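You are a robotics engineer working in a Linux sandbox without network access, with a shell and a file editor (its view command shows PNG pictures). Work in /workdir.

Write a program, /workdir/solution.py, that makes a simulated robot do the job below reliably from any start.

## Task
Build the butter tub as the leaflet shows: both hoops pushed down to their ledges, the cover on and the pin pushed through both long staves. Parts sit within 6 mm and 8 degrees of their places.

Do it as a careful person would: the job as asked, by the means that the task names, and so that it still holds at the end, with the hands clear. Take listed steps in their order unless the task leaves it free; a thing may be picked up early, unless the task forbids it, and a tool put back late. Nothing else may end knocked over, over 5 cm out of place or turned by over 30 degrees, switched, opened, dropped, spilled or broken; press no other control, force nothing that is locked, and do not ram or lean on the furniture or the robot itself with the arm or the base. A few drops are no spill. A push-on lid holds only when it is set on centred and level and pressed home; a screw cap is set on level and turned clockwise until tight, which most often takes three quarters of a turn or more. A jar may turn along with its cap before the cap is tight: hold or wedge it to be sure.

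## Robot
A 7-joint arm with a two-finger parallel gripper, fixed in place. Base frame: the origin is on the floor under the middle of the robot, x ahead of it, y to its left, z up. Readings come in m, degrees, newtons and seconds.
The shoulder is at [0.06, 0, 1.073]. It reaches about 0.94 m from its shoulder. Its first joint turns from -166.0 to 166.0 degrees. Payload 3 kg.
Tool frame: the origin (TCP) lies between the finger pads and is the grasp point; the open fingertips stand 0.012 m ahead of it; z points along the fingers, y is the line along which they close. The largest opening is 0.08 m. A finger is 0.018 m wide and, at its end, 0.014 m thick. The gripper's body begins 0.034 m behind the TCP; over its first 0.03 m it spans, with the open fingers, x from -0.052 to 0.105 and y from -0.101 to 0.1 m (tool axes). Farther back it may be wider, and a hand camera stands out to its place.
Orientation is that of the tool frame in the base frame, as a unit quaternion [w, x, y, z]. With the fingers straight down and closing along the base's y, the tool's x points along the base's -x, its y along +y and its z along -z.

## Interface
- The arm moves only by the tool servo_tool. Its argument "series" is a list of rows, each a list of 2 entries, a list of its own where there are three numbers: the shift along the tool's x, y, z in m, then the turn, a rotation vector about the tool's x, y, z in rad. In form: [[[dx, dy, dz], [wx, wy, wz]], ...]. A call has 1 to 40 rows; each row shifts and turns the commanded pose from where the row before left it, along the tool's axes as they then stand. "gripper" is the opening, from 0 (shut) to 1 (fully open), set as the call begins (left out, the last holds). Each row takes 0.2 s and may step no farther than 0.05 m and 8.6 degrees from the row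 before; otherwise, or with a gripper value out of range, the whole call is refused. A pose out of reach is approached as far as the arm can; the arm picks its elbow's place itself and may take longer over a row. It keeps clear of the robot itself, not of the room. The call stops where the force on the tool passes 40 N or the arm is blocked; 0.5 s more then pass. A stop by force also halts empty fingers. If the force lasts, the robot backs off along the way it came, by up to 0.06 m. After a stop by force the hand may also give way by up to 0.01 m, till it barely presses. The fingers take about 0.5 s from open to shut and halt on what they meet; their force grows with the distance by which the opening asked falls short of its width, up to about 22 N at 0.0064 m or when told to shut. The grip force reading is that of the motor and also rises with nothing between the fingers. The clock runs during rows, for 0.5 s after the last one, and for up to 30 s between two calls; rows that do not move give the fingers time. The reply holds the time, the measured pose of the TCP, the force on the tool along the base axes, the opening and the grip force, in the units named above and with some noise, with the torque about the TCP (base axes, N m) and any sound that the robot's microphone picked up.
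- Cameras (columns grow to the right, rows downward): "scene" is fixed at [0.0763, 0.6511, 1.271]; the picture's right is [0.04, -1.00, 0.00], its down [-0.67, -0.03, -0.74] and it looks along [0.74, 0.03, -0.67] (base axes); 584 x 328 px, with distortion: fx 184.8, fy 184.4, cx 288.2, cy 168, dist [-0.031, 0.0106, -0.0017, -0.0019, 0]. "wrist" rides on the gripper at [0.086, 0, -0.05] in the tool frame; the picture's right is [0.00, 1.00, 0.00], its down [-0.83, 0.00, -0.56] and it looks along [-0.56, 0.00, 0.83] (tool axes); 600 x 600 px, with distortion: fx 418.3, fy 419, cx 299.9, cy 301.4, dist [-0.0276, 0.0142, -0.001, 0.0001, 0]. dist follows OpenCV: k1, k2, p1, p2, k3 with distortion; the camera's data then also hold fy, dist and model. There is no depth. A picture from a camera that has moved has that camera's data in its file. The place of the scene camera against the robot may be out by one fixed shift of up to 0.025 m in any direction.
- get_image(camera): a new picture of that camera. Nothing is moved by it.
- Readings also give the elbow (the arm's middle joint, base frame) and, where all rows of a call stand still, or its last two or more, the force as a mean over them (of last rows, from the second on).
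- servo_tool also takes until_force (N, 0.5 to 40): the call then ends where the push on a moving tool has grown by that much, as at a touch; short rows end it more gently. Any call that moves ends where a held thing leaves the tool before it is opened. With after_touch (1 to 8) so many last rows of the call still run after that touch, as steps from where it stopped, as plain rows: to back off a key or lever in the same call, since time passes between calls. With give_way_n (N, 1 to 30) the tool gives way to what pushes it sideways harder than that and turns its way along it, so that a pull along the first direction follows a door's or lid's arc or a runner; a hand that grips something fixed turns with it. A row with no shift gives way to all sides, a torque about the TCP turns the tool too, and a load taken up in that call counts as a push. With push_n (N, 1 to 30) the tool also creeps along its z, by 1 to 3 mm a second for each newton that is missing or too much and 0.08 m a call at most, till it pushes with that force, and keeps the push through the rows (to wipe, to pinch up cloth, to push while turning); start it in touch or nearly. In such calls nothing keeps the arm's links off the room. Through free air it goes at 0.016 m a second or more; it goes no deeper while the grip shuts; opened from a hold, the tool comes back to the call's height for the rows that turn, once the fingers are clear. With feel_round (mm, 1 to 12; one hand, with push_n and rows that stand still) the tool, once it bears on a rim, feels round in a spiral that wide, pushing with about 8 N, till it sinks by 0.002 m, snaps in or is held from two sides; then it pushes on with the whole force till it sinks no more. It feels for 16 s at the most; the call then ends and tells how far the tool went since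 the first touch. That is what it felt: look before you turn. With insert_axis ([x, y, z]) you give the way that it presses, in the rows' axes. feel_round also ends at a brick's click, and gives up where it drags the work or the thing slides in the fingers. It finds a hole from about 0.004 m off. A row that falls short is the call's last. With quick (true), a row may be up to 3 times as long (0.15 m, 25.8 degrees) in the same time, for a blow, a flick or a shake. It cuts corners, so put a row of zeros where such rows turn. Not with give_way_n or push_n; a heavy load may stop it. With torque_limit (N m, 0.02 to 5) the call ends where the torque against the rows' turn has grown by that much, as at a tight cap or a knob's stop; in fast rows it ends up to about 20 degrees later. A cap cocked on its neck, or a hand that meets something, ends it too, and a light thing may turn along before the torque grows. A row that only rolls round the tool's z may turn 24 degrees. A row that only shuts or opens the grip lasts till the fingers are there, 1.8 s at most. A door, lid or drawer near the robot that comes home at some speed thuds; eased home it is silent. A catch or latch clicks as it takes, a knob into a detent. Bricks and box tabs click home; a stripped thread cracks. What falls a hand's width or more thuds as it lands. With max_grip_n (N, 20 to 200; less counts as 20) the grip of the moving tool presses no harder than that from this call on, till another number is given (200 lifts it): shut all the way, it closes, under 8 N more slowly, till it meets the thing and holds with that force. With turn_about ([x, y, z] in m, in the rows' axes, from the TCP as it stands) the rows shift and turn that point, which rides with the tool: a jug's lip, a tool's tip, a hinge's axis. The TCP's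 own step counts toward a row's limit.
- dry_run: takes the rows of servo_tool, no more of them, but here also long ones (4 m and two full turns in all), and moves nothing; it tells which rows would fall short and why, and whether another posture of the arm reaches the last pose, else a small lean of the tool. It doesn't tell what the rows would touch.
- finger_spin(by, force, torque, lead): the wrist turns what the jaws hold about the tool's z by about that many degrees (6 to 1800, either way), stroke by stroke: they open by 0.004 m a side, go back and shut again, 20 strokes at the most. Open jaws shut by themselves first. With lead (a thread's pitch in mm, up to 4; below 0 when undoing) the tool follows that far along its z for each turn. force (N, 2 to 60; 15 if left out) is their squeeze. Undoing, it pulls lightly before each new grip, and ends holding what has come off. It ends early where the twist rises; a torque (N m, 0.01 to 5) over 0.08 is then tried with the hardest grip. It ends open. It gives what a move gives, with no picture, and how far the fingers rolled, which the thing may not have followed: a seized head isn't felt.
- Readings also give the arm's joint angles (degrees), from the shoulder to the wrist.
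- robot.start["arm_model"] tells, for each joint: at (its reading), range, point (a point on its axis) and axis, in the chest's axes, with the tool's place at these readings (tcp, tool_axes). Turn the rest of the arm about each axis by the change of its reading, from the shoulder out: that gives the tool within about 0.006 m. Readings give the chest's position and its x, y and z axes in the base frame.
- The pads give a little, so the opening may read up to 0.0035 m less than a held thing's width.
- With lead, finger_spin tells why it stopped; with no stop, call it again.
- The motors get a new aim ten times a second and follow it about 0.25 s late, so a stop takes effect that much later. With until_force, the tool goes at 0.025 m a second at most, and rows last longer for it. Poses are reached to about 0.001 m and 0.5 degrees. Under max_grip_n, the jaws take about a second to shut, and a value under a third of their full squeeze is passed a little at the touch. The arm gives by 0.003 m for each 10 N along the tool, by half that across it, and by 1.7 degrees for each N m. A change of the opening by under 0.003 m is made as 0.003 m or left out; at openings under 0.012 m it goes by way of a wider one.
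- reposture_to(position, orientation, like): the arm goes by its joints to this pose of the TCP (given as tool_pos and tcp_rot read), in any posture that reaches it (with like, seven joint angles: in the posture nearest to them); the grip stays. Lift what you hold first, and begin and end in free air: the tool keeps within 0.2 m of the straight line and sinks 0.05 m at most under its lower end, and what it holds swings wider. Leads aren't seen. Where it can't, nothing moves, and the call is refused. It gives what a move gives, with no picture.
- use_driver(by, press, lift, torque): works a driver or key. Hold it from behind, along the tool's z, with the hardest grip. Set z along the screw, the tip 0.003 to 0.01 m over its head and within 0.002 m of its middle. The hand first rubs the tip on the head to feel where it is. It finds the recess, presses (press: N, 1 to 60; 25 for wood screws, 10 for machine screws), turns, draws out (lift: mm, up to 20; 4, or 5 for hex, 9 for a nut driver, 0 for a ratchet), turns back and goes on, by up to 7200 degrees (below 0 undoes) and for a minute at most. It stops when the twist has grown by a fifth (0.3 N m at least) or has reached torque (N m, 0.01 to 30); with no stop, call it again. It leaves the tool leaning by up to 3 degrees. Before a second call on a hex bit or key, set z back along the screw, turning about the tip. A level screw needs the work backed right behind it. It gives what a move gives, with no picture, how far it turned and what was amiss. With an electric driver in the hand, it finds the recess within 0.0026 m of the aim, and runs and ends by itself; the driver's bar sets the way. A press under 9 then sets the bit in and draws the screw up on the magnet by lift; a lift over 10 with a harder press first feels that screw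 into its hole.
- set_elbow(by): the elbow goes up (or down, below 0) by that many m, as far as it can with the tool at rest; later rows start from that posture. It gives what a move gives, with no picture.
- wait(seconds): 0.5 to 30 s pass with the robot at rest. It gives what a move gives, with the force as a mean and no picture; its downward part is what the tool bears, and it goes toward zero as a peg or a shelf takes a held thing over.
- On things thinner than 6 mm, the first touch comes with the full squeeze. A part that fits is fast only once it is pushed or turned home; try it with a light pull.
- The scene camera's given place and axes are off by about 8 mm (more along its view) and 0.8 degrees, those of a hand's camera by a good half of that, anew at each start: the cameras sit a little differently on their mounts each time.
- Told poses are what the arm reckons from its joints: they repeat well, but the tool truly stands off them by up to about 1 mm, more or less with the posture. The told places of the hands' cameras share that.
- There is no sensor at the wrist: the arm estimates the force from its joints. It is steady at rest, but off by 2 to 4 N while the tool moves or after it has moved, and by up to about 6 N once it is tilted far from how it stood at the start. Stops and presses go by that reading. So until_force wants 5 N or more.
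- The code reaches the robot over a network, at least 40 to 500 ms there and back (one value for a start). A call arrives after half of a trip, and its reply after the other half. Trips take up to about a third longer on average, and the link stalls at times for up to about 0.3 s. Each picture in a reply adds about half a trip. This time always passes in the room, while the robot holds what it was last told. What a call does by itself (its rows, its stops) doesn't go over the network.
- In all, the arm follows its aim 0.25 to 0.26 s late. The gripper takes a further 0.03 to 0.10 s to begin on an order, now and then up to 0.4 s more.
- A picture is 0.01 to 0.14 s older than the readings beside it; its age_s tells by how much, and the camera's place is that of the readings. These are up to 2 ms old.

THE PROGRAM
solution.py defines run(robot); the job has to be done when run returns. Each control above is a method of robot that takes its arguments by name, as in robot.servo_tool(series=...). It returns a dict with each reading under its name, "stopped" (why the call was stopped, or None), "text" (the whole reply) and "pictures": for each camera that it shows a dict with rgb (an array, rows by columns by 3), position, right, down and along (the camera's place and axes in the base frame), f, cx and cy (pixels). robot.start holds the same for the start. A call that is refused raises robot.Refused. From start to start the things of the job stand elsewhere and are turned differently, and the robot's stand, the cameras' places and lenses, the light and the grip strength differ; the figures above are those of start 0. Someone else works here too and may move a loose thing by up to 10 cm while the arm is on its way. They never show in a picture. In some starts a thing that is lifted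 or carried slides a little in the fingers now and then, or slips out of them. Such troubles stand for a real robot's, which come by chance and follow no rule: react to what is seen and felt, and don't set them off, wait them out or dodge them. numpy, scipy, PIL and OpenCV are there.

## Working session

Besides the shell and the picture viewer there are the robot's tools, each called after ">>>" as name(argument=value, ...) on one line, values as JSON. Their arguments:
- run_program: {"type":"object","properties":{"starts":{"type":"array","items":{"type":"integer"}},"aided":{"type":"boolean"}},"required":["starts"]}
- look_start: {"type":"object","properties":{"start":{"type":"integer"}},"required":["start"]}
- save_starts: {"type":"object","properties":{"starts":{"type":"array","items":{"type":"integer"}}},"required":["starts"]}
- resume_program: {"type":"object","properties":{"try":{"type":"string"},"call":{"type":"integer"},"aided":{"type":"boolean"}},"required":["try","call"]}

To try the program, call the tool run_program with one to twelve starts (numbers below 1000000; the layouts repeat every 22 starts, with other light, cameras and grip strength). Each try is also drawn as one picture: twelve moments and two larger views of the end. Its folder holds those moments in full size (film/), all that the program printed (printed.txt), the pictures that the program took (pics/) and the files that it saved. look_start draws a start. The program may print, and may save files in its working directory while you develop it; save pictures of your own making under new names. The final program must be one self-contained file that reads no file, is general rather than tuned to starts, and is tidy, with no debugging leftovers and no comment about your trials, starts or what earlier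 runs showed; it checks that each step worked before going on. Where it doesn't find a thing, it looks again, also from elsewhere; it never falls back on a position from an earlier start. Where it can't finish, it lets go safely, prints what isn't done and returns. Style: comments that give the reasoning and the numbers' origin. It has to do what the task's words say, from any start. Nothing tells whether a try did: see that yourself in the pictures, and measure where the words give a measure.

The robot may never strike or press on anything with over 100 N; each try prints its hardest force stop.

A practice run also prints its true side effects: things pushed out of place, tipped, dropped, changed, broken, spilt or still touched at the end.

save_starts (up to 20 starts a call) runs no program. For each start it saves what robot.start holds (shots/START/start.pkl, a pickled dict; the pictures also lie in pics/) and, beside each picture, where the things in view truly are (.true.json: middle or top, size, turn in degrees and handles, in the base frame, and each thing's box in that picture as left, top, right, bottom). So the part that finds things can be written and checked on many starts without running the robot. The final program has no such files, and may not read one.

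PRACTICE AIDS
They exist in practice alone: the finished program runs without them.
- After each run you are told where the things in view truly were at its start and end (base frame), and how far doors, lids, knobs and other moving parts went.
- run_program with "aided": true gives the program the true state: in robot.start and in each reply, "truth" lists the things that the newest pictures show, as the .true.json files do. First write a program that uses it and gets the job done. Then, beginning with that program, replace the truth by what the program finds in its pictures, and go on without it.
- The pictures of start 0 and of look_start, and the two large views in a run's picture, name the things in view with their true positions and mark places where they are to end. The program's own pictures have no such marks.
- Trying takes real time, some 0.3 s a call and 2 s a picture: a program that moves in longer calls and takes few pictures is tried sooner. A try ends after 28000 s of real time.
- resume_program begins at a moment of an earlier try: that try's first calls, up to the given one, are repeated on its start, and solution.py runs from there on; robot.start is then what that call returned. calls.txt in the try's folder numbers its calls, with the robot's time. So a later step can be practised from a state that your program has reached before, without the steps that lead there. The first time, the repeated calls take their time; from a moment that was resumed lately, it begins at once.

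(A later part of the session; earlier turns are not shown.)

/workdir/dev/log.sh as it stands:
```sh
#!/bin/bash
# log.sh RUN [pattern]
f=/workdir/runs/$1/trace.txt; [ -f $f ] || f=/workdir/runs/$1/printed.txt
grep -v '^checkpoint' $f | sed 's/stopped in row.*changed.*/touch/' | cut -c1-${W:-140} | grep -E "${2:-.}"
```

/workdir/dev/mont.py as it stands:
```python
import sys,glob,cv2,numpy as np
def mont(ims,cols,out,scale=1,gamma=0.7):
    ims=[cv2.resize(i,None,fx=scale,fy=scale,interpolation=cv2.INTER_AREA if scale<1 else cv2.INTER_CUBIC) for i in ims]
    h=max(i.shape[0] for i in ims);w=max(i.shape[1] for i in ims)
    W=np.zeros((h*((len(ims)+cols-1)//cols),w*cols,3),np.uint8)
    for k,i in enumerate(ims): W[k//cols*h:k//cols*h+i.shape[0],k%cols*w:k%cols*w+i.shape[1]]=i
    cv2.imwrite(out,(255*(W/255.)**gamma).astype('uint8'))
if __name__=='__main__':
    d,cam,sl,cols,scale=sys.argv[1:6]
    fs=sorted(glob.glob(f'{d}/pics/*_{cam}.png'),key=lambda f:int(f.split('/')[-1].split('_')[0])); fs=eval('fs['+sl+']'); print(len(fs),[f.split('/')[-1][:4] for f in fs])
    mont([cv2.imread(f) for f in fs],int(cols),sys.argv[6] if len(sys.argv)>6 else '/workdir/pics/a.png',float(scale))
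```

>>> run_program(starts=[15,16,18,19,20,21], aided=true)

```text
start 15: the program ran to its end; ended at 2131 s after 1306 calls; force stops 0; side effects: none; picture: runs/040_start15/film.png
truly, at the start (base frame, m): long stave middle [0.269, 0.763, 0.731], turned -85.0 degrees; short stave middle [0.559, 0.182, 0.736], turned 51.0 degrees; short stave middle [0.15, 0.638, 0.735], turned 8.0 degrees; short stave middle [0.605, 0.456, 0.736], turned 5.0 degrees; short stave middle [0.5, 0.549, 0.736], turned 122.0 degrees; long stave middle [0.353, 0.462, 0.735], turned 12.0 degrees; short stave middle [0.25, 0.734, 0.741], turned 78.0 degrees; short stave middle [0.229, 0.544, 0.756], turned -126.0 degrees; short stave middle [0.129, 0.584, 0.755], turned 137.0 degrees; short stave middle [0.183, 0.58, 0.756], turned -36.0 degrees; light hoop middle [0.665, 0.29, 0.738], turned -45.0 degrees; dark hoop middle [0.649, 0.055, 0.738], turned 152.0 degrees; tub cover middle [0.855, 0.103, 0.744], turned 162.0 degrees; locking pin middle [0.401, 0.292, 0.747], turned -45.0 degrees; stave board middle [0.488, 0.361, 0.736], turned -45.0 degrees
truly, at the end (base frame, m): long stave middle [0.569, 0.354, 0.825], turned -43.0 degrees; short stave middle [0.47, 0.367, 0.797], turned -152.0 degrees; short stave middle [0.497, 0.341, 0.797], turned -116.0 degrees; long stave middle [0.48, 0.438, 0.825], turned 135.0 degrees; short stave middle [0.513, 0.456, 0.797], turned 100.0 degrees; short stave middle [0.463, 0.404, 0.797], turned 172.0 degrees; light hoop middle [0.525, 0.397, 0.797], turned 93.0 degrees; dark hoop middle [0.525, 0.397, 0.84], turned 5.0 degrees; tub cover middle [0.525, 0.396, 0.869], turned -43.0 degrees; locking pin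 middle [0.528, 0.392, 0.892], turned -43.0 degrees; tub bottom middle [0.524, 0.396, 0.744], turned -45.0 degrees; stave board middle [0.488, 0.361, 0.736], turned -45.0 degrees; butter tub leaflet middle [0.858, 0.453, 0.853], turned -40.0 degrees
[99 t158 c52] Trouble: seen closely, the long stave cannot be taken as planned
[135 t217 c60] Trouble: the long stave was not where it had been seen
[335 t556 c78] Trouble: the long stave was not where it had been seen
[366 t605 c82] Trouble: the long stave was not where it had been seen
[400 t668 c87] Trouble: seen closely, the short stave cannot be taken as planned
[657 t1082 c113] Trouble: the short stave seems to have moved
[752 t1227 c122] Trouble: the short stave was not where it had been seen
The tub is built.

start 16: the program ran to its end; ended at 1771 s after 1234 calls; force stops 0; side effects: none; picture: runs/040_start16/film.png
truly, at the start (base frame, m): long stave middle [0.205, 0.741, 0.735], turned 92.0 degrees; short stave middle [0.162, 0.563, 0.751], turned -150.0 degrees; short stave middle [0.295, 0.506, 0.757], turned -135.0 degrees; short stave middle [0.406, 0.286, 0.736], turned 91.0 degrees; short stave middle [0.346, 0.445, 0.792], turned 102.0 degrees; long stave middle [0.014, 0.623, 0.733], turned -51.0 degrees; short stave middle [0.3, 0.764, 0.741], turned -12.0 degrees; short stave middle [0.031, 0.585, 0.735], turned -63.0 degrees; short stave middle [0.018, 0.667, 0.734], turned 122.0 degrees; short stave middle [0.315, 0.679, 0.736], turned -139.0 degrees; light hoop middle [0.594, 0.29, 0.738], turned -45.0 degrees; dark hoop middle [0.561, 0.088, 0.738], turned 125.0 degrees; tub cover middle [0.759, 0.153, 0.746], turned 156.0 degrees; locking pin middle [0.33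, 0.292, 0.747], turned -45.0 degrees; stave board middle [0.417, 0.361, 0.736], turned -45.0 degrees; tub bottom middle [0.453, 0.396, 0.744], turned -45.0 degrees
truly, at the end (base frame, m): long stave middle [0.496, 0.353, 0.825], turned -45.0 degrees; short stave middle [0.393, 0.405, 0.797], turned 171.0 degrees; long stave middle [0.41, 0.439, 0.825], turned 135.0 degrees; short stave middle [0.399, 0.368, 0.797], turned -153.0 degrees; short stave middle [0.425, 0.341, 0.797], turned -117.0 degrees; light hoop middle [0.454, 0.396, 0.797], turned -26.0 degrees; dark hoop middle [0.454, 0.396, 0.84], turned 136.0 degrees; tub cover middle [0.452, 0.396, 0.869], turned 135.0 degrees; locking pin middle [0.457, 0.392, 0.892], turned -46.0 degrees; tub bottom middle [0.453, 0.396, 0.744], turned -45.0 degrees; stave board middle [0.417, 0.361, 0.736], turned -45.0 degrees; butter tub leaflet middle [0.755, 0.497, 0.853], turned -33.0 degrees
[265 t371 c56] Trouble: the short stave was not where it had been seen
[893 t1303 c112] STOP servo_tool [-1.   1.2 -0.8] stopped in row 4: the held thing left the tool; th
[920 t1335 c114] Trouble: the light hoop slipped out of the fingers
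[1144 t1660 c124] STOP reposture_to [-0.1 -0.1 -0.1] the held thing left the tool; the commanded pos
[1169 t1684 c136] Trouble: the pin slipped out of the fingers
The tub is built.

start 18: the program ran to its end; ended at 2773 s after 1487 calls; force stops 0; side effects: none; picture: runs/040_start18/film.png
truly, at the start (base frame, m): long stave middle [0.138, 0.756, 0.736], turned -121.0 degrees; short stave middle [0.413, 0.662, 0.747], turned -94.0 degrees; short stave middle [0.353, 0.773, 0.737], turned 125.0 degrees; short stave middle [0.446, 0.688, 0.736], turned 86.0 degrees; short stave middle [0.119, 0.69, 0.731], turned -59.0 degrees; long stave middle [0.208, 0.84, 0.733], turned 135.0 degrees; short stave middle [0.14, 0.8, 0.727], turned -105.0 degrees; short stave middle [0.308, 0.697, 0.759], turned -130.0 degrees; short stave middle [0.237, 0.655, 0.737], turned 135.0 degrees; short stave middle [0.362, 0.534, 0.736], turned 75.0 degrees; light hoop middle [0.665, 0.361, 0.738], turned -45.0 degrees; dark hoop middle [0.714, 0.105, 0.738], turned 44.0 degrees; tub cover middle [0.827, 0.213, 0.746], turned 59.0 degrees; locking pin middle [0.482, 0.341, 0.738], turned 133.0 degrees
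truly, at the end (base frame, m): long stave middle [0.567, 0.423, 0.825], turned -45.0 degrees; short stave middle [0.532, 0.406, 0.797], turned -81.0 degrees; short stave middle [0.551, 0.522, 0.797], turned 63.0 degrees; short stave middle [0.533, 0.633, 0.733], turned -96.0 degrees; short stave middle [0.463, 0.476, 0.797], turned 171.0 degrees; long stave middle [0.48, 0.511, 0.825], turned 135.0 degrees; short stave middle [0.579, 0.496, 0.797], turned 28.0 degrees; short stave middle [0.514, 0.528, 0.797], turned 99.0 degrees; short stave middle [0.468, 0.438, 0.797], turned -153.0 degrees; short stave middle [0.585, 0.458, 0.797], turned -9.0 degrees; light hoop middle [0.665, 0.361, 0.738], turned -45.0 degrees; dark hoop middle [0.714, 0.105, 0.738], turned 44.0 degrees; tub cover middle [0.826, 0.213, 0.746], turned 59.0 degrees; locking pin middle [0.48, 0.341, 0.738], turned 131.0 degrees; stave board middle [0.488, 0.432, 0.736], turned -45.0 degrees
BOARD moved [ 1.6 -1.4  0. ] [ 0.   0.  -0.2]
[706 t1306 c105] Trouble: held as it is, the short stave cannot be put there
[706 t1306 c105] Trouble: held as it is, the short stave cannot be put there
[828 t1522 c114] Trouble: the short stave was not where it had been seen
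[862 t1623 c154] STOP servo_tool [1.  1.9 0.3] stopped in row 4: the held thing left the tool; the c
[888 t1660 c155] Trouble: the short stave slipped out of the fingers
[1025 t1943 c233] Trouble: no short stave can be taken
[1102 t2082 c270] Trouble: no short stave can be taken
[1179 t2220 c306] Trouble: no short stave can be taken
[1256 t2359 c341] Trouble: no short stave can be taken
[1332 t2495 c373] Trouble: no short stave can be taken
[1407 t2631 c409] Trouble: no short stave can be taken
[1486 t2772 c444] Trouble: no short stave can be taken
Not done: the staves, putting the light hoop on, pushing the light hoop down, putting the dark hoop

start 19: the program ran to its end; ended at 1880 s after 1280 calls; force stops 1, the hardest at 40 N; side effects: none; picture: runs/040_start19/film.png
truly, at the start (base frame, m): long stave middle [0.185, 0.774, 0.734], turned -102.0 degrees; short stave middle [0.212, 0.445, 0.792], turned -47.0 degrees; short stave middle [0.154, 0.606, 0.746], turned 16.0 degrees; short stave middle [0.42, 0.235, 0.736], turned -169.0 degrees; short stave middle [0.192, 0.479, 0.758], turned -9.0 degrees; long stave middle [0.115, 0.632, 0.735], turned -164.0 degrees; short stave middle [0.335, 0.374, 0.736], turned -115.0 degrees; short stave middle [0.306, 0.684, 0.736], turned -161.0 degrees; short stave middle [0.235, 0.626, 0.759], turned -143.0 degrees; short stave middle [0.329, 0.502, 0.792], turned 105.0 degrees; light hoop middle [0.51, 0.289, 0.738], turned 51.0 degrees; dark hoop middle [0.614, 0.1, 0.738], turned 46.0 degrees; tub cover middle [0.73, 0.218, 0.746], turned -97.0 degrees; locking pin middle [0.294, 0.328, 0.747], turned -45.0 degrees; tub bottom middle [0.417, 0.432, 0.744], turned -46.0 degrees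; stave board middle [0.382, 0.396, 0.736], turned -45.0 degrees
truly, at the end (base frame, m): long stave middle [0.375, 0.479, 0.825], turned 133.0 degrees; short stave middle [0.41, 0.495, 0.797], turned 97.0 degrees; short stave middle [0.387, 0.38, 0.797], turned -119.0 degrees; short stave middle [0.357, 0.446, 0.797], turned 169.0 degrees; long stave middle [0.458, 0.39, 0.825], turned -47.0 degrees; short stave middle [0.361, 0.408, 0.797], turned -155.0 degrees; short stave middle [0.447, 0.488, 0.797], turned 61.0 degrees; light hoop middle [0.416, 0.435, 0.797], turned 64.0 degrees; dark hoop middle [0.416, 0.435, 0.84], turned 58.0 degrees; tub cover middle [0.416, 0.435, 0.869], turned 133.0 degrees; locking pin middle [0.421, 0.432, 0.892], turned -47.0 degrees; tub bottom middle [0.417, 0.434, 0.744], turned -47.0 degrees; stave board middle [0.382, 0.397, 0.736], turned -45.0 degrees
[249 t381 c64] STOP servo_tool [ 1.4 -0.6  0.1] stopped in row 15: the force on the tool passed its 
[342 t509 c79] Trouble: the long stave was not where it had been seen
BOARD moved [-5.8  0.1 -0. ] [ 0.  -0.  -0.1]
[743 t1110 c115] Trouble: seen closely, the short stave cannot be taken as planned
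BOARD moved [5.6 0.2 0. ] [-0.  0.  0.]
[795 t1192 c122] ENTER FAILED
[880 t1315 c130] Trouble: held as it is, the short stave cannot be put there
[1218 t1808 c146] Trouble: the pin was not where it had been seen
The tub is built.

start 20: the program ran to its end; ended at 1274 s after 898 calls; force stops 0; side effects: none; picture: runs/040_start20/film.png
truly, at the start (base frame, m): long stave middle [0.092, 0.757, 0.729], turned 2.0 degrees; short stave middle [0.363, 0.332, 0.792], turned -72.0 degrees; short stave middle [0.331, 0.426, 0.792], turned 119.0 degrees; short stave middle [0.185, 0.579, 0.792], turned -58.0 degrees; short stave middle [0.072, 0.649, 0.735], turned 135.0 degrees; long stave middle [-0.037, 0.55, 0.727], turned -134.0 degrees; short stave middle [0.154, 0.759, 0.734], turned 157.0 degrees; short stave middle [0.27, 0.678, 0.736], turned 88.0 degrees; short stave middle [0.255, 0.505, 0.737], turned 136.0 degrees; short stave middle [0.305, 0.378, 0.792], turned 79.0 degrees; light hoop middle [0.594, 0.29, 0.738], turned -45.0 degrees; dark hoop middle [0.67, 0.013, 0.738], turned 96.0 degrees; tub cover middle [0.803, 0.129, 0.745], turned -50.0 degrees; locking pin middle [0.33, 0.292, 0.747], turned -45.0 degrees; stave board middle [0.417, 0.361, 0.736], turned -45.0 degrees; tub bottom middle [0.453, 0.396, 0.744], turned -45.0 degrees
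truly, at the end (base frame, m): long stave middle [0.41, 0.44, 0.825], turned 135.0 degrees; short stave middle [0.482, 0.451, 0.798], turned 62.0 degrees; short stave middle [0.445, 0.458, 0.798], turned 99.0 degrees; short stave middle [0.393, 0.407, 0.797], turned 171.0 degrees; long stave middle [0.496, 0.352, 0.825], turned -46.0 degrees; short stave middle [0.462, 0.336, 0.797], turned -82.0 degrees; short stave middle [0.425, 0.342, 0.797], turned -117.0 degrees; short stave middle [0.398, 0.369, 0.797], turned -153.0 degrees; light hoop middle [0.453, 0.397, 0.798], turned 46.0 degrees; dark hoop middle [0.453, 0.396, 0.84], turned 126.0 degrees; tub cover middle [0.454, 0.396, 0.869], turned -46.0 degrees; locking pin middle [0.457, 0.394, 0.892], turned -46.0 degrees; tub bottom middle [0.453, 0.397, 0.744], turned -45.0 degrees; stave board middle [0.417, 0.361, 0.736], turned -45.0 degrees; butter tub leaflet middle [0.778, 0.438, 0.853], turned -45.0 degrees
BOARD moved [-1.   3.6 -0. ] [0.  0.  0.6]
[410 t584 c61] Trouble: held as it is, the short stave cannot be put there
BOARD moved [ 0.6 -3.7  0. ] [ 0.  -0.  -0.5]
The tub is built.

start 21: the program ran to its end; ended at 1684 s after 1109 calls; force stops 0; side effects: none; picture: runs/040_start21/film.png
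truly, at the start (base frame, m): long stave middle [0.254, 0.633, 0.759], turned -42.0 degrees; short stave middle [0.428, 0.266, 0.736], turned -96.0 degrees; short stave middle [0.44, 0.611, 0.742], turned 54.0 degrees; short stave middle [0.461, 0.509, 0.736], turned 107.0 degrees; short stave middle [0.059, 0.566, 0.782], turned -75.0 degrees; long stave middle [0.404, 0.603, 0.734], turned -126.0 degrees; short stave middle [0.345, 0.385, 0.736], turned -123.0 degrees; short stave middle [0.412, 0.429, 0.792], turned 109.0 degrees; short stave middle [0.301, 0.498, 0.756], turned -135.0 degrees; short stave middle [0.206, 0.681, 0.736], turned -99.0 degrees; light hoop middle [0.555, 0.185, 0.738], turned 42.0 degrees; dark hoop middle [0.674, -0.043, 0.738], turned 69.0 degrees; tub cover middle [0.805, 0.119, 0.746], turned 154.0 degrees; locking pin middle [0.365, 0.257, 0.747], turned -45.0 degrees; stave board middle [0.452, 0.325, 0.736], turned -45.0 degrees; tub bottom middle [0.488, 0.361, 0.744], turned -45.0 degrees
truly, at the end (base frame, m): long stave middle [0.53, 0.318, 0.825], turned -46.0 degrees; short stave middle [0.459, 0.307, 0.797], turned -117.0 degrees; short stave middle [0.427, 0.371, 0.797], turned 171.0 degrees; long stave middle [0.444, 0.405, 0.825], turned 135.0 degrees; short stave middle [0.432, 0.334, 0.797], turned -153.0 degrees; short stave middle [0.478, 0.422, 0.797], turned 99.0 degrees; short stave middle [0.516, 0.416, 0.797], turned 63.0 degrees; light hoop middle [0.487, 0.363, 0.798], turned -168.0 degrees; dark hoop middle [0.486, 0.363, 0.841], turned -66.0 degrees; tub cover middle [0.486, 0.362, 0.869], turned -45.0 degrees; locking pin middle [0.491, 0.357, 0.892], turned -45.0 degrees; tub bottom middle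 [0.487, 0.361, 0.744], turned -45.0 degrees; stave board middle [0.452, 0.326, 0.736], turned -45.0 degrees; butter tub leaflet middle [0.801, 0.465, 0.853], turned -46.0 degrees
[155 t237 c47] Trouble: the fingers did not get hold of the light hoop
[246 t381 c58] Trouble: seen closely, the short stave cannot be taken as planned
The tub is built.
```

```bash
cd /workdir/dev; awk '{if($2>m)m=$2}END{print "max mem",m}' /tmp/mem.log; W=170 ./log.sh 040_start18 'MOVE|Trouble|SEARCH|BOARD|STOP' | head -70
```

```text
max mem 2107
[96 t143 c46] SEARCH 27 missing {} strays 0 UNSEEN [('address label', [709.0, 81.0, 65.0], 0), ('wrapped cheese', [679.0, -155.0, 10.0], 0), ('pasta box', [699.0, -59.0, 
[96 t143 c48] MOVE short stave (-162,-67,6) up [-0.99  0.07 -0.07] -> slide 10 (-139,-76,6) cinf
[116 t205 c50] MOVE long stave (-477,-68,6) up [ 0.99  0.11 -0.08] -> 0 (64,-0,95) c1.2
[155 t276 c57] MOVE short stave (-506,-35,-3) up [1.   0.01 0.  ] -> None (215,-150,7) c3.4
[180 t329 c59] MOVE long stave (-488,41,3) up [ 1.   -0.02 -0.06] -> slide 38 (-488,3,-3) cinf
[230 t421 c62] SEARCH 7 missing {} strays 0 UNSEEN [] UNTRUE []
[230 t421 c62] Trouble: the long stave was not where it had been seen
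[230 t421 c63] MOVE long stave (-479,5,3) up [ 1.   -0.07 -0.05] -> 5 (-64,-0,95) c1.7
[253 t464 c64] Trouble: held as it is, the long stave cannot be put there
[269 t492 c67] MOVE short stave (-140,-78,7) up [-0.99  0.1  -0.07] -> None (-210,-135,62) c4.2
[298 t548 c69] MOVE long stave (-155,-135,91) up [-0. -0.  1.] -> 5 (-64,-0,95) c0.2
[336 t616 c72] MOVE short stave (-210,-135,63) up [ 0. -0.  1.] -> 1 (52,38,68) c1.5
[370 t680 c75] MOVE short stave (-316,10,29) up [ 1.   -0.01  0.  ] -> None (-155,-135,62) c2.3
   BOARD moved [-1.8  1.5 -0. ] [-0.  -0.   0.2]
[395 t729 c77] MOVE short stave (-154,-136,63) up [0. 0. 1.] -> 4 (-50,37,68) c1.5
   BOARD moved [ 1.6 -1.4  0. ] [ 0.   0.  -0.2]
[429 t795 c80] MOVE short stave (216,-151,7) up [ 1. -0.  0.] -> None (-155,-135,62) c2.5
[455 t843 c82] MOVE short stave (-155,-135,63) up [-0. -0.  1.] -> 2 (20,60,68) c0.5
[489 t903 c86] MOVE short stave (-338,96,7) up [1.   0.01 0.  ] -> None (215,-150,7) c3.5
[514 t954 c89] MOVE short stave (215,-150,7) up [ 1. -0. -0.] -> None (-155,-135,62) c2.8
[540 t1002 c91] MOVE short stave (-155,-135,63) up [-0. -0.  1.] -> 3 (-19,60,68) c0.5
[574 t1062 c95] MOVE short stave (-444,-128,0) up [-0.95 -0.32 -0.01] -> None (215,-175,6) c4.3
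[605 t1120 c97] MOVE short stave (216,-174,5) up [-1.   -0.   -0.09] -> None (-265,-135,62) c2.9
[636 t1176 c99] MOVE short stave (-266,-135,63) up [0. 0. 1.] -> 6 (-52,-39,68) c1.8
[670 t1238 c102] MOVE short stave (-216,60,17) up [0.99 0.08 0.07] -> slide 22 (-103,82,7) cinf
[695 t1288 c104] MOVE short stave (-96,81,18) up [1.   0.01 0.08] -> None (-210,-135,62) c2.6
[706 t1306 c105] Trouble: held as it is, the short stave cannot be put there
[706 t1306 c105] Trouble: held as it is, the short stave cannot be put there
[723 t1339 c107] MOVE short stave (140,-74,11) up [ 1. -0. -0.] -> None (-375,-135,62) c2.6
[753 t1392 c109] MOVE short stave (-375,-135,63) up [-0. -0.  1.] -> 9 (52,-39,68) c1.5
[796 t1473 c112] MOVE short stave (-211,101,7) up [-0.99 -0.08 -0.07] -> None (-155,-135,62) c3.5
[828 t1522 c114] SEARCH 7 missing {} strays 0 UNSEEN [] UNTRUE []
[828 t1522 c114] Trouble: the short stave was not where it had been seen
[828 t1522 c134] MOVE short stave (-336,-69,6) up [ 1.   -0.01  0.01] -> slide 0 (-374,-72,7) cinf
[849 t1582 c153] MOVE short stave (-374,-73,7) up [1.   0.01 0.  ] -> None (-265,-135,62) c2.9
  [862 t1623 c154] STOP servo_tool [1.  1.9 0.3] stopped in row 4: the held thing left the tool; the commanded pose is now the measured one
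[888 t1660 c155] SEARCH 7 missing {} strays 0 UNSEEN [] UNTRUE []
[888 t1660 c155] Trouble: the short stave slipped out of the fingers
[888 t1660 c173] MOVE short stave (-372,-79,7) up [1. 0. 0.] -> None (-265,-135,62) c2.9
[914 t1724 c192] MOVE short stave (-265,-134,62) up [0. 0. 1.] -> 7 (-20,-61,68) c0.5
[1025 t1943 c233] SEARCH 22 missing {} strays 0 UNSEEN [('address label', [709.0, 81.0, 65.0], 0), ('wrapped cheese', [679.0, -155.0, 10.0], 0), ('pasta box', [700.0, -59
[1025 t1943 c233] Trouble: no short stave can be taken
[1102 t2082 c270] SEARCH 22 missing {} strays 4 UNSEEN [('address label', [709.0, 81.0, 65.0], 0), ('pasta box', [700.0, -59.0, 20.0], 0), ('wrapped cheese', [679.0, -155
[1102 t2082 c270] Trouble: no short stave can be taken
[1179 t2220 c306] SEARCH 22 missing {} strays 1 UNSEEN [('address label', [709.0, 81.0, 65.0], 0), ('wrapped cheese', [679.0, -155.0, 10.0], 0), ('pasta box', [700.0, -59
[1179 t2220 c306] Trouble: no short stave can be taken
[1256 t2359 c341] SEARCH 22 missing {} strays 1 UNSEEN [('address label', [709.0, 81.0, 65.0], 0), ('wrapped cheese', [679.0, -155.0, 10.0], 0), ('pasta box', [700.0, -59
[1256 t2359 c341] Trouble: no short stave can be taken
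[1332 t2495 c373] SEARCH 22 missing {} strays 1 UNSEEN [('address label', [709.0, 81.0, 65.0], 0), ('pasta box', [700.0, -59.0, 20.0], 0), ('wrapped cheese', [679.0, -155
[1332 t2495 c373] Trouble: no short stave can be taken
[1407 t2631 c409] SEARCH 22 missing {} strays 1 UNSEEN [('address label', [709.0, 81.0, 65.0], 0), ('wrapped cheese', [679.0, -155.0, 10.0], 0), ('pasta box', [700.0, -59
[1407 t2631 c409] Trouble: no short stave can be taken
[1486 t2772 c444] SEARCH 22 missing {} strays 1 UNSEEN [('address label', [709.0, 81.0, 65.0], 0), ('pasta box', [700.0, -59.0, 20.0], 0), ('wrapped cheese', [679.0, -155
[1486 t2772 c444] Trouble: no short stave can be taken
```

View /workdir/runs/040_start18/film.png

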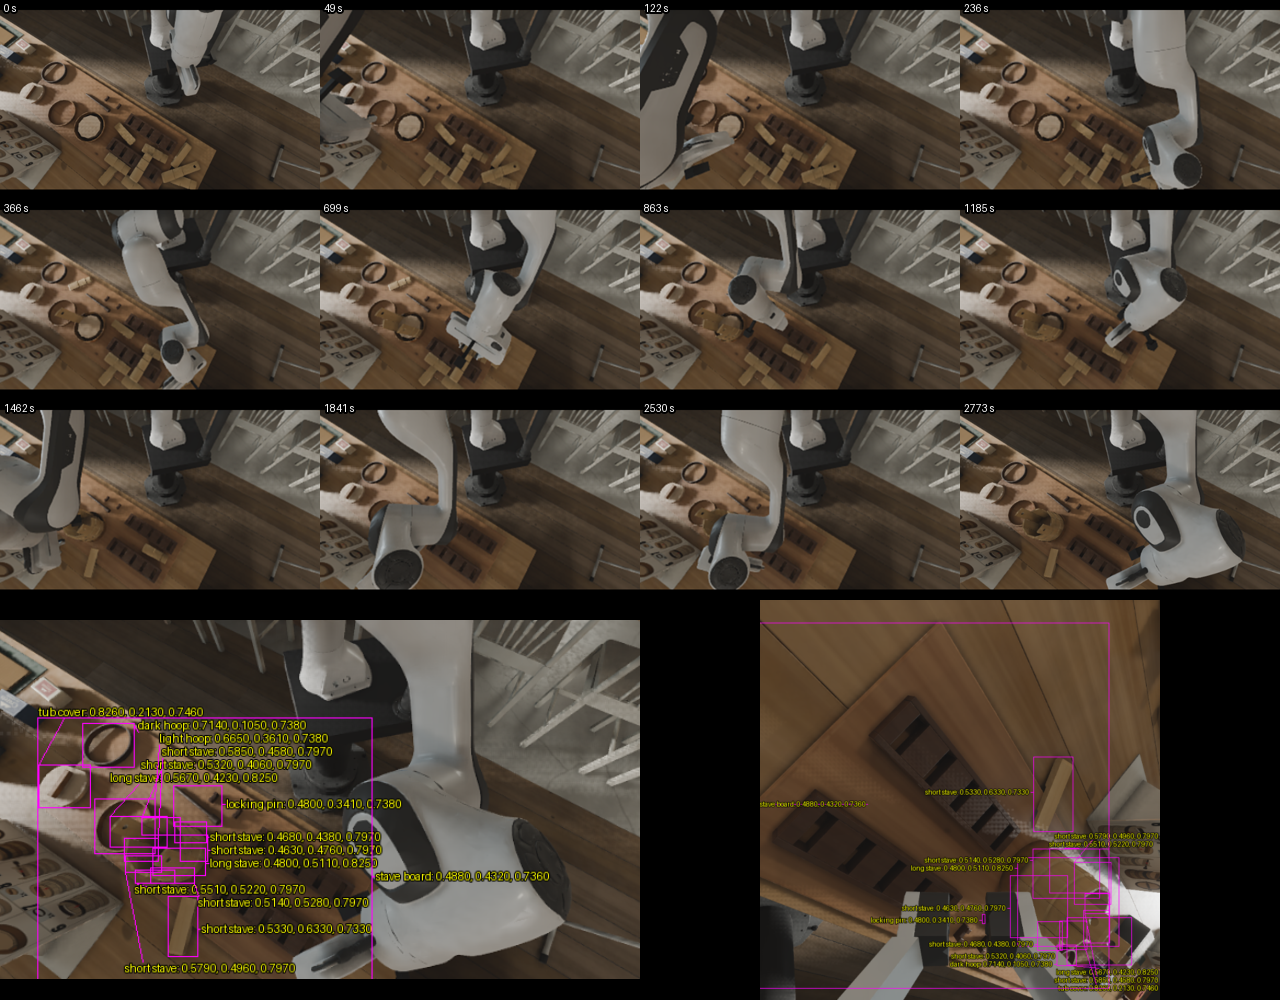

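```bash
cd /workdir/dev; wc -l src/*.py; ls /workdir/runs/040_start18 | head -80; cat lib.py
```

```text
   186 src/10_geometry.py
   219 src/20_parts.py
   145 src/30_arm.py
   337 src/40_vision.py
   476 src/50_finding.py
   194 src/60_motion.py
   429 src/70_scene.py
   323 src/80_grasps.py
   254 src/82_places.py
   183 src/84_plans.py
   310 src/86_hand.py
   154 src/90_job.py
  3210 total
calls.txt
cp_1025.pkl
cp_1102.pkl
cp_116.pkl
cp_1179.pkl
cp_1256.pkl
cp_1332.pkl
cp_1407.pkl
cp_1486.pkl
cp_155.pkl
cp_180.pkl
cp_230.pkl
cp_269.pkl
cp_298.pkl
cp_336.pkl
cp_370.pkl
cp_395.pkl
cp_429.pkl
cp_455.pkl
cp_489.pkl
cp_514.pkl
cp_540.pkl
cp_574.pkl
cp_605.pkl
cp_636.pkl
cp_670.pkl
cp_695.pkl
cp_723.pkl
cp_753.pkl
cp_796.pkl
cp_828.pkl
cp_849.pkl
cp_888.pkl
cp_914.pkl
cp_950.pkl
cp_96.pkl
film
film.png
held.pkl
pics
printed.txt
q.txt
solution.py
trace.txt
truth.txt
import glob,json,os,sys,time,pickle
os.environ.setdefault('OMP_NUM_THREADS','1'); os.environ.setdefault('OPENBLAS_NUM_THREADS','1')
for _f in sorted(glob.glob('/workdir/dev/src/*.py')):
    exec(compile(open(_f).read(),_f,'exec'))
from mont import mont
np.set_printoptions(precision=4,suppress=True,linewidth=170)
SCANS=['007_start0','007_start7']+['008_start%d'%s for s in (111,112,113,114,115,119,120,121,123,128)]
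def load(run,mount=None,opening=0.08,only=None):
    mount=mount or Calibration(); out=[]; qs={}
    if os.path.exists(f'/workdir/runs/{run}/q.txt'):
        m=picmap(run); qs={m[c]:(np.array(q)*DEG,g) for c,q,g in map(json.loads,open(f'/workdir/runs/{run}/q.txt')) if c in m}
    for f in sorted(glob.glob(f'/workdir/runs/{run}/pics/*_wrist.png'),key=lambda f:int(f.split('/')[-1].split('_')[0])):
        name=int(f.split('/')[-1].split('_')[0])
        if only is not None and name not in only: continue
        p=json.load(open(f[:-4]+'.json')); p['rgb']=cv2.imread(f)[...,::-1].copy()
        if name in qs: q,g=qs[name]
        else:
            q=postures(pose(Rotation.from_matrix(np.column_stack([p[k] for k in ("right","down","along")])).as_matrix(),p['position'])@inv(CAMERA)); q=q[0] if len(q) else np.zeros(7); g=opening
        v=View(p,mount,q,opening and g); v.name=name; out.append(v)
    return out
def views(run,cal,a,b):
    m=picmap(run); return load(run,cal,only=[m[c] for c in m if a<=c<=b])
def truth(run): return json.load(open(f'/workdir/runs/{run}/truth.json'))
COLS=[(0,255,255),(255,255,0),(255,0,255),(0,255,0),(0,0,255),(255,128,0),(0,128,255),(255,255,255),(128,255,128),(255,128,128)]
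def draw(view,parts,scale=1,centre=None,half=None,lines=(),cover=True,labels=False):
    if centre is None: o=np.zeros(2); size=view.size
    else: o=view.pixels(np.asarray(centre,float))-half; size=np.array([2*half,2*half])
    M=np.array([[scale,0,-o[0]*scale],[0,scale,-o[1]*scale]],float)
    im=cv2.warpAffine(np.uint8(cv2.transform(np.float32(view.colour),np.linalg.inv(COLOUR_MIX)/64).clip(0,255))[...,::-1].copy(),M,tuple(int(x) for x in size*scale),flags=cv2.INTER_CUBIC)
    def seg(a,b,c):
        a,b=[np.clip((view.pixels(x)-o)*scale*16,-1e6,1e6).astype(int) for x in (a,b)]
        for p,q in zip(a,b): cv2.line(im,tuple(p.tolist()),tuple(q.tolist()),c,1,cv2.LINE_AA,4)
    for k,p in enumerate(parts):
        i=seen(p,view,boxes_of([q for q in parts if q is not p and q.shape not in (BOARD,BOTTOM)]) if cover else NO_BOXES); s=p.shape
        d=s.along[i]*s.length[i,None]*0.3
        seg(apply(p.T,s.points[i]-d),apply(p.T,s.points[i]+d),COLS[k%10])
        if labels:
            u=(view.pixels(p.middle)-o)*scale
            if np.abs(u).max()<1e4: cv2.putText(im,str(k),(int(u[0]),int(u[1])),0,0.5,COLS[k%10],2)
    if len(lines): seg(lines[:,0],lines[:,1],(0,0,255))
    return im
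def scan(r):
    off,tubT,bT,k=pickle.load(open(f'/workdir/runs/{r}/cal.pkl','rb')); m=Calibration(); m.mount=off
    return load(r,m)[k:],Part(BOTTOM,tubT),Part(BOARD,bT)
def tcentre(p): return apply(p.T,(0.007,0,p.shape.height/2))
def compare(staves,T,verbose=True):
    T=[x for x in T if x['name'].endswith('stave')]; used=set(); out=[]
    for k,p in enumerate(staves):
        d=[norm(tcentre(p)-x['centre']) for x in T]; j=int(np.argmin(d)); x=T[j]
        tilt=np.degrees(np.arccos(p.T[2,2])); yaw=heading(p.T[:3,0])/DEG
        ok=d[j]<0.004 and x['name']==p.shape.name and abs(tilt-x['tilt'])<2.5
        if ok: used.add(j)
        out.append(f"{k}:{'ok' if ok else 'BAD'} {p.shape.name[0]} s{p.score:.2f} l{getattr(p,'lead',0):.2f} d{d[j]*1e3:.1f} t{tilt:.0f}/{x['tilt']}"+(f" g{p.gain:.0f} b{p.face[0]:.2f} c{p.face[1][0]:.0f},{p.face[1][1]/p.face[1][0]:.2f},{p.face[1][2]/p.face[1][0]:.2f}" if hasattr(p,'face') else ''))
    if verbose: print('  ',' | '.join(out if verbose==2 else [o for o,p in zip(out,staves) if 'BAD' in o or p.score<0.62]))
    miss=[x for j,x in enumerate(T) if j not in used]
    print('   missed',[(x['name'][0],x['centre'],x['tilt']) for x in miss])
SH={s.name:s for s in (SHORT,LONG,LIGHT_HOOP,DARK_HOOP,COVER,PIN,BOTTOM,BOARD)}
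def ref(r): return [Part(SH[n],T) for n,T in pickle.load(open(f'/workdir/runs/{r}/ref.pkl','rb'))]
def residuals(items,key):
    """items: (part, view, cover). key(point mm, along)->group; prints the shift of each group in the part's frame"""
    G={}
    for p,v,cov in items:
        f=matches(p,v,cov,3)
        if not f: continue
        i,P,n,off,cl,_=f; g=pull(v,P,n)@p.T[:3,:3]
        for k,gg,o,c in zip(i,g,off,cl):
            kk=key(p.shape.points[k]*1e3,p.shape.along[k])
            if kk is not None: G.setdefault(kk,[]).append(np.r_[gg,o,c])
    for k in sorted(G):
        A=np.array(G[k]); st,H=robust_step(A[:,:3]*1e-3,A[:,3],A[:,4],np.ones(3)*1,0.7)
        print(k,len(A),'clear %.2f'%A[:,4].mean(),st.round(2),'res %.2f'%np.median(np.abs(A[:,:3]*1e-3@st-A[:,3])[A[:,4]>0.5]) if (A[:,4]>0.5).any() else '')
def planim(b,lines=(),boxes=NO_BOXES,title='',k=430):
    im=np.full((int(.85*k),int(1.4*k),3),255,np.uint8); Bi=inv(b.T)
    px=lambda P:(np.c_[(P[:,0]+.7)*k,(0.55-P[:,1])*k]).astype(np.int32)
    col=lambda z:tuple(int(c) for c in cv2.applyColorMap(np.uint8([[np.clip(z/0.27*255+15,0,255)]]),cv2.COLORMAP_JET)[0,0])
    for tips in sorted(corners(boxes),key=lambda t:t[:,2].max()):
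        X=apply(Bi,tips); cv2.polylines(im,[cv2.convexHull(px(X))],True,col(X[:,2].max()),1)
    for l in lines:
        X=apply(Bi,l); u=px(X); cv2.line(im,tuple(u[0].tolist()),tuple(u[1].tolist()),col(X[:,2].mean()),1,cv2.LINE_AA)
    u=px(apply(Bi,SHOULDER[None]))[0]; cv2.circle(im,tuple(u.tolist()),int(.79*k),(200,200,200))
    cv2.putText(im,title,(5,15),0,0.5,(0,0,0)); cv2.rectangle(im,(0,0),(im.shape[1]-1,im.shape[0]-1),(0,0,0)); return im
exec(compile(open('/workdir/dev/devkit.py').read(),'devkit','exec'))
def cp(run,n):
    return restore(f'/workdir/runs/{run}/cp_{n}.pkl',None)
def picmap(run):
    calls=[int(l.split()[0]) for l in open(f'/workdir/runs/{run}/calls.txt') if 'get_image' in l]
    names=sorted(int(f.split('/')[-1].split('_')[0]) for f in glob.glob(f'/workdir/runs/{run}/pics/*_wrist.png'))
    names=[n for n in names if n>0]
    return dict(zip(calls[::-1],names[::-1]))
def pic(run,n,mount,opening=0.008):
    return load(run,mount,opening,only=[picmap(run)[n]])[0]
```

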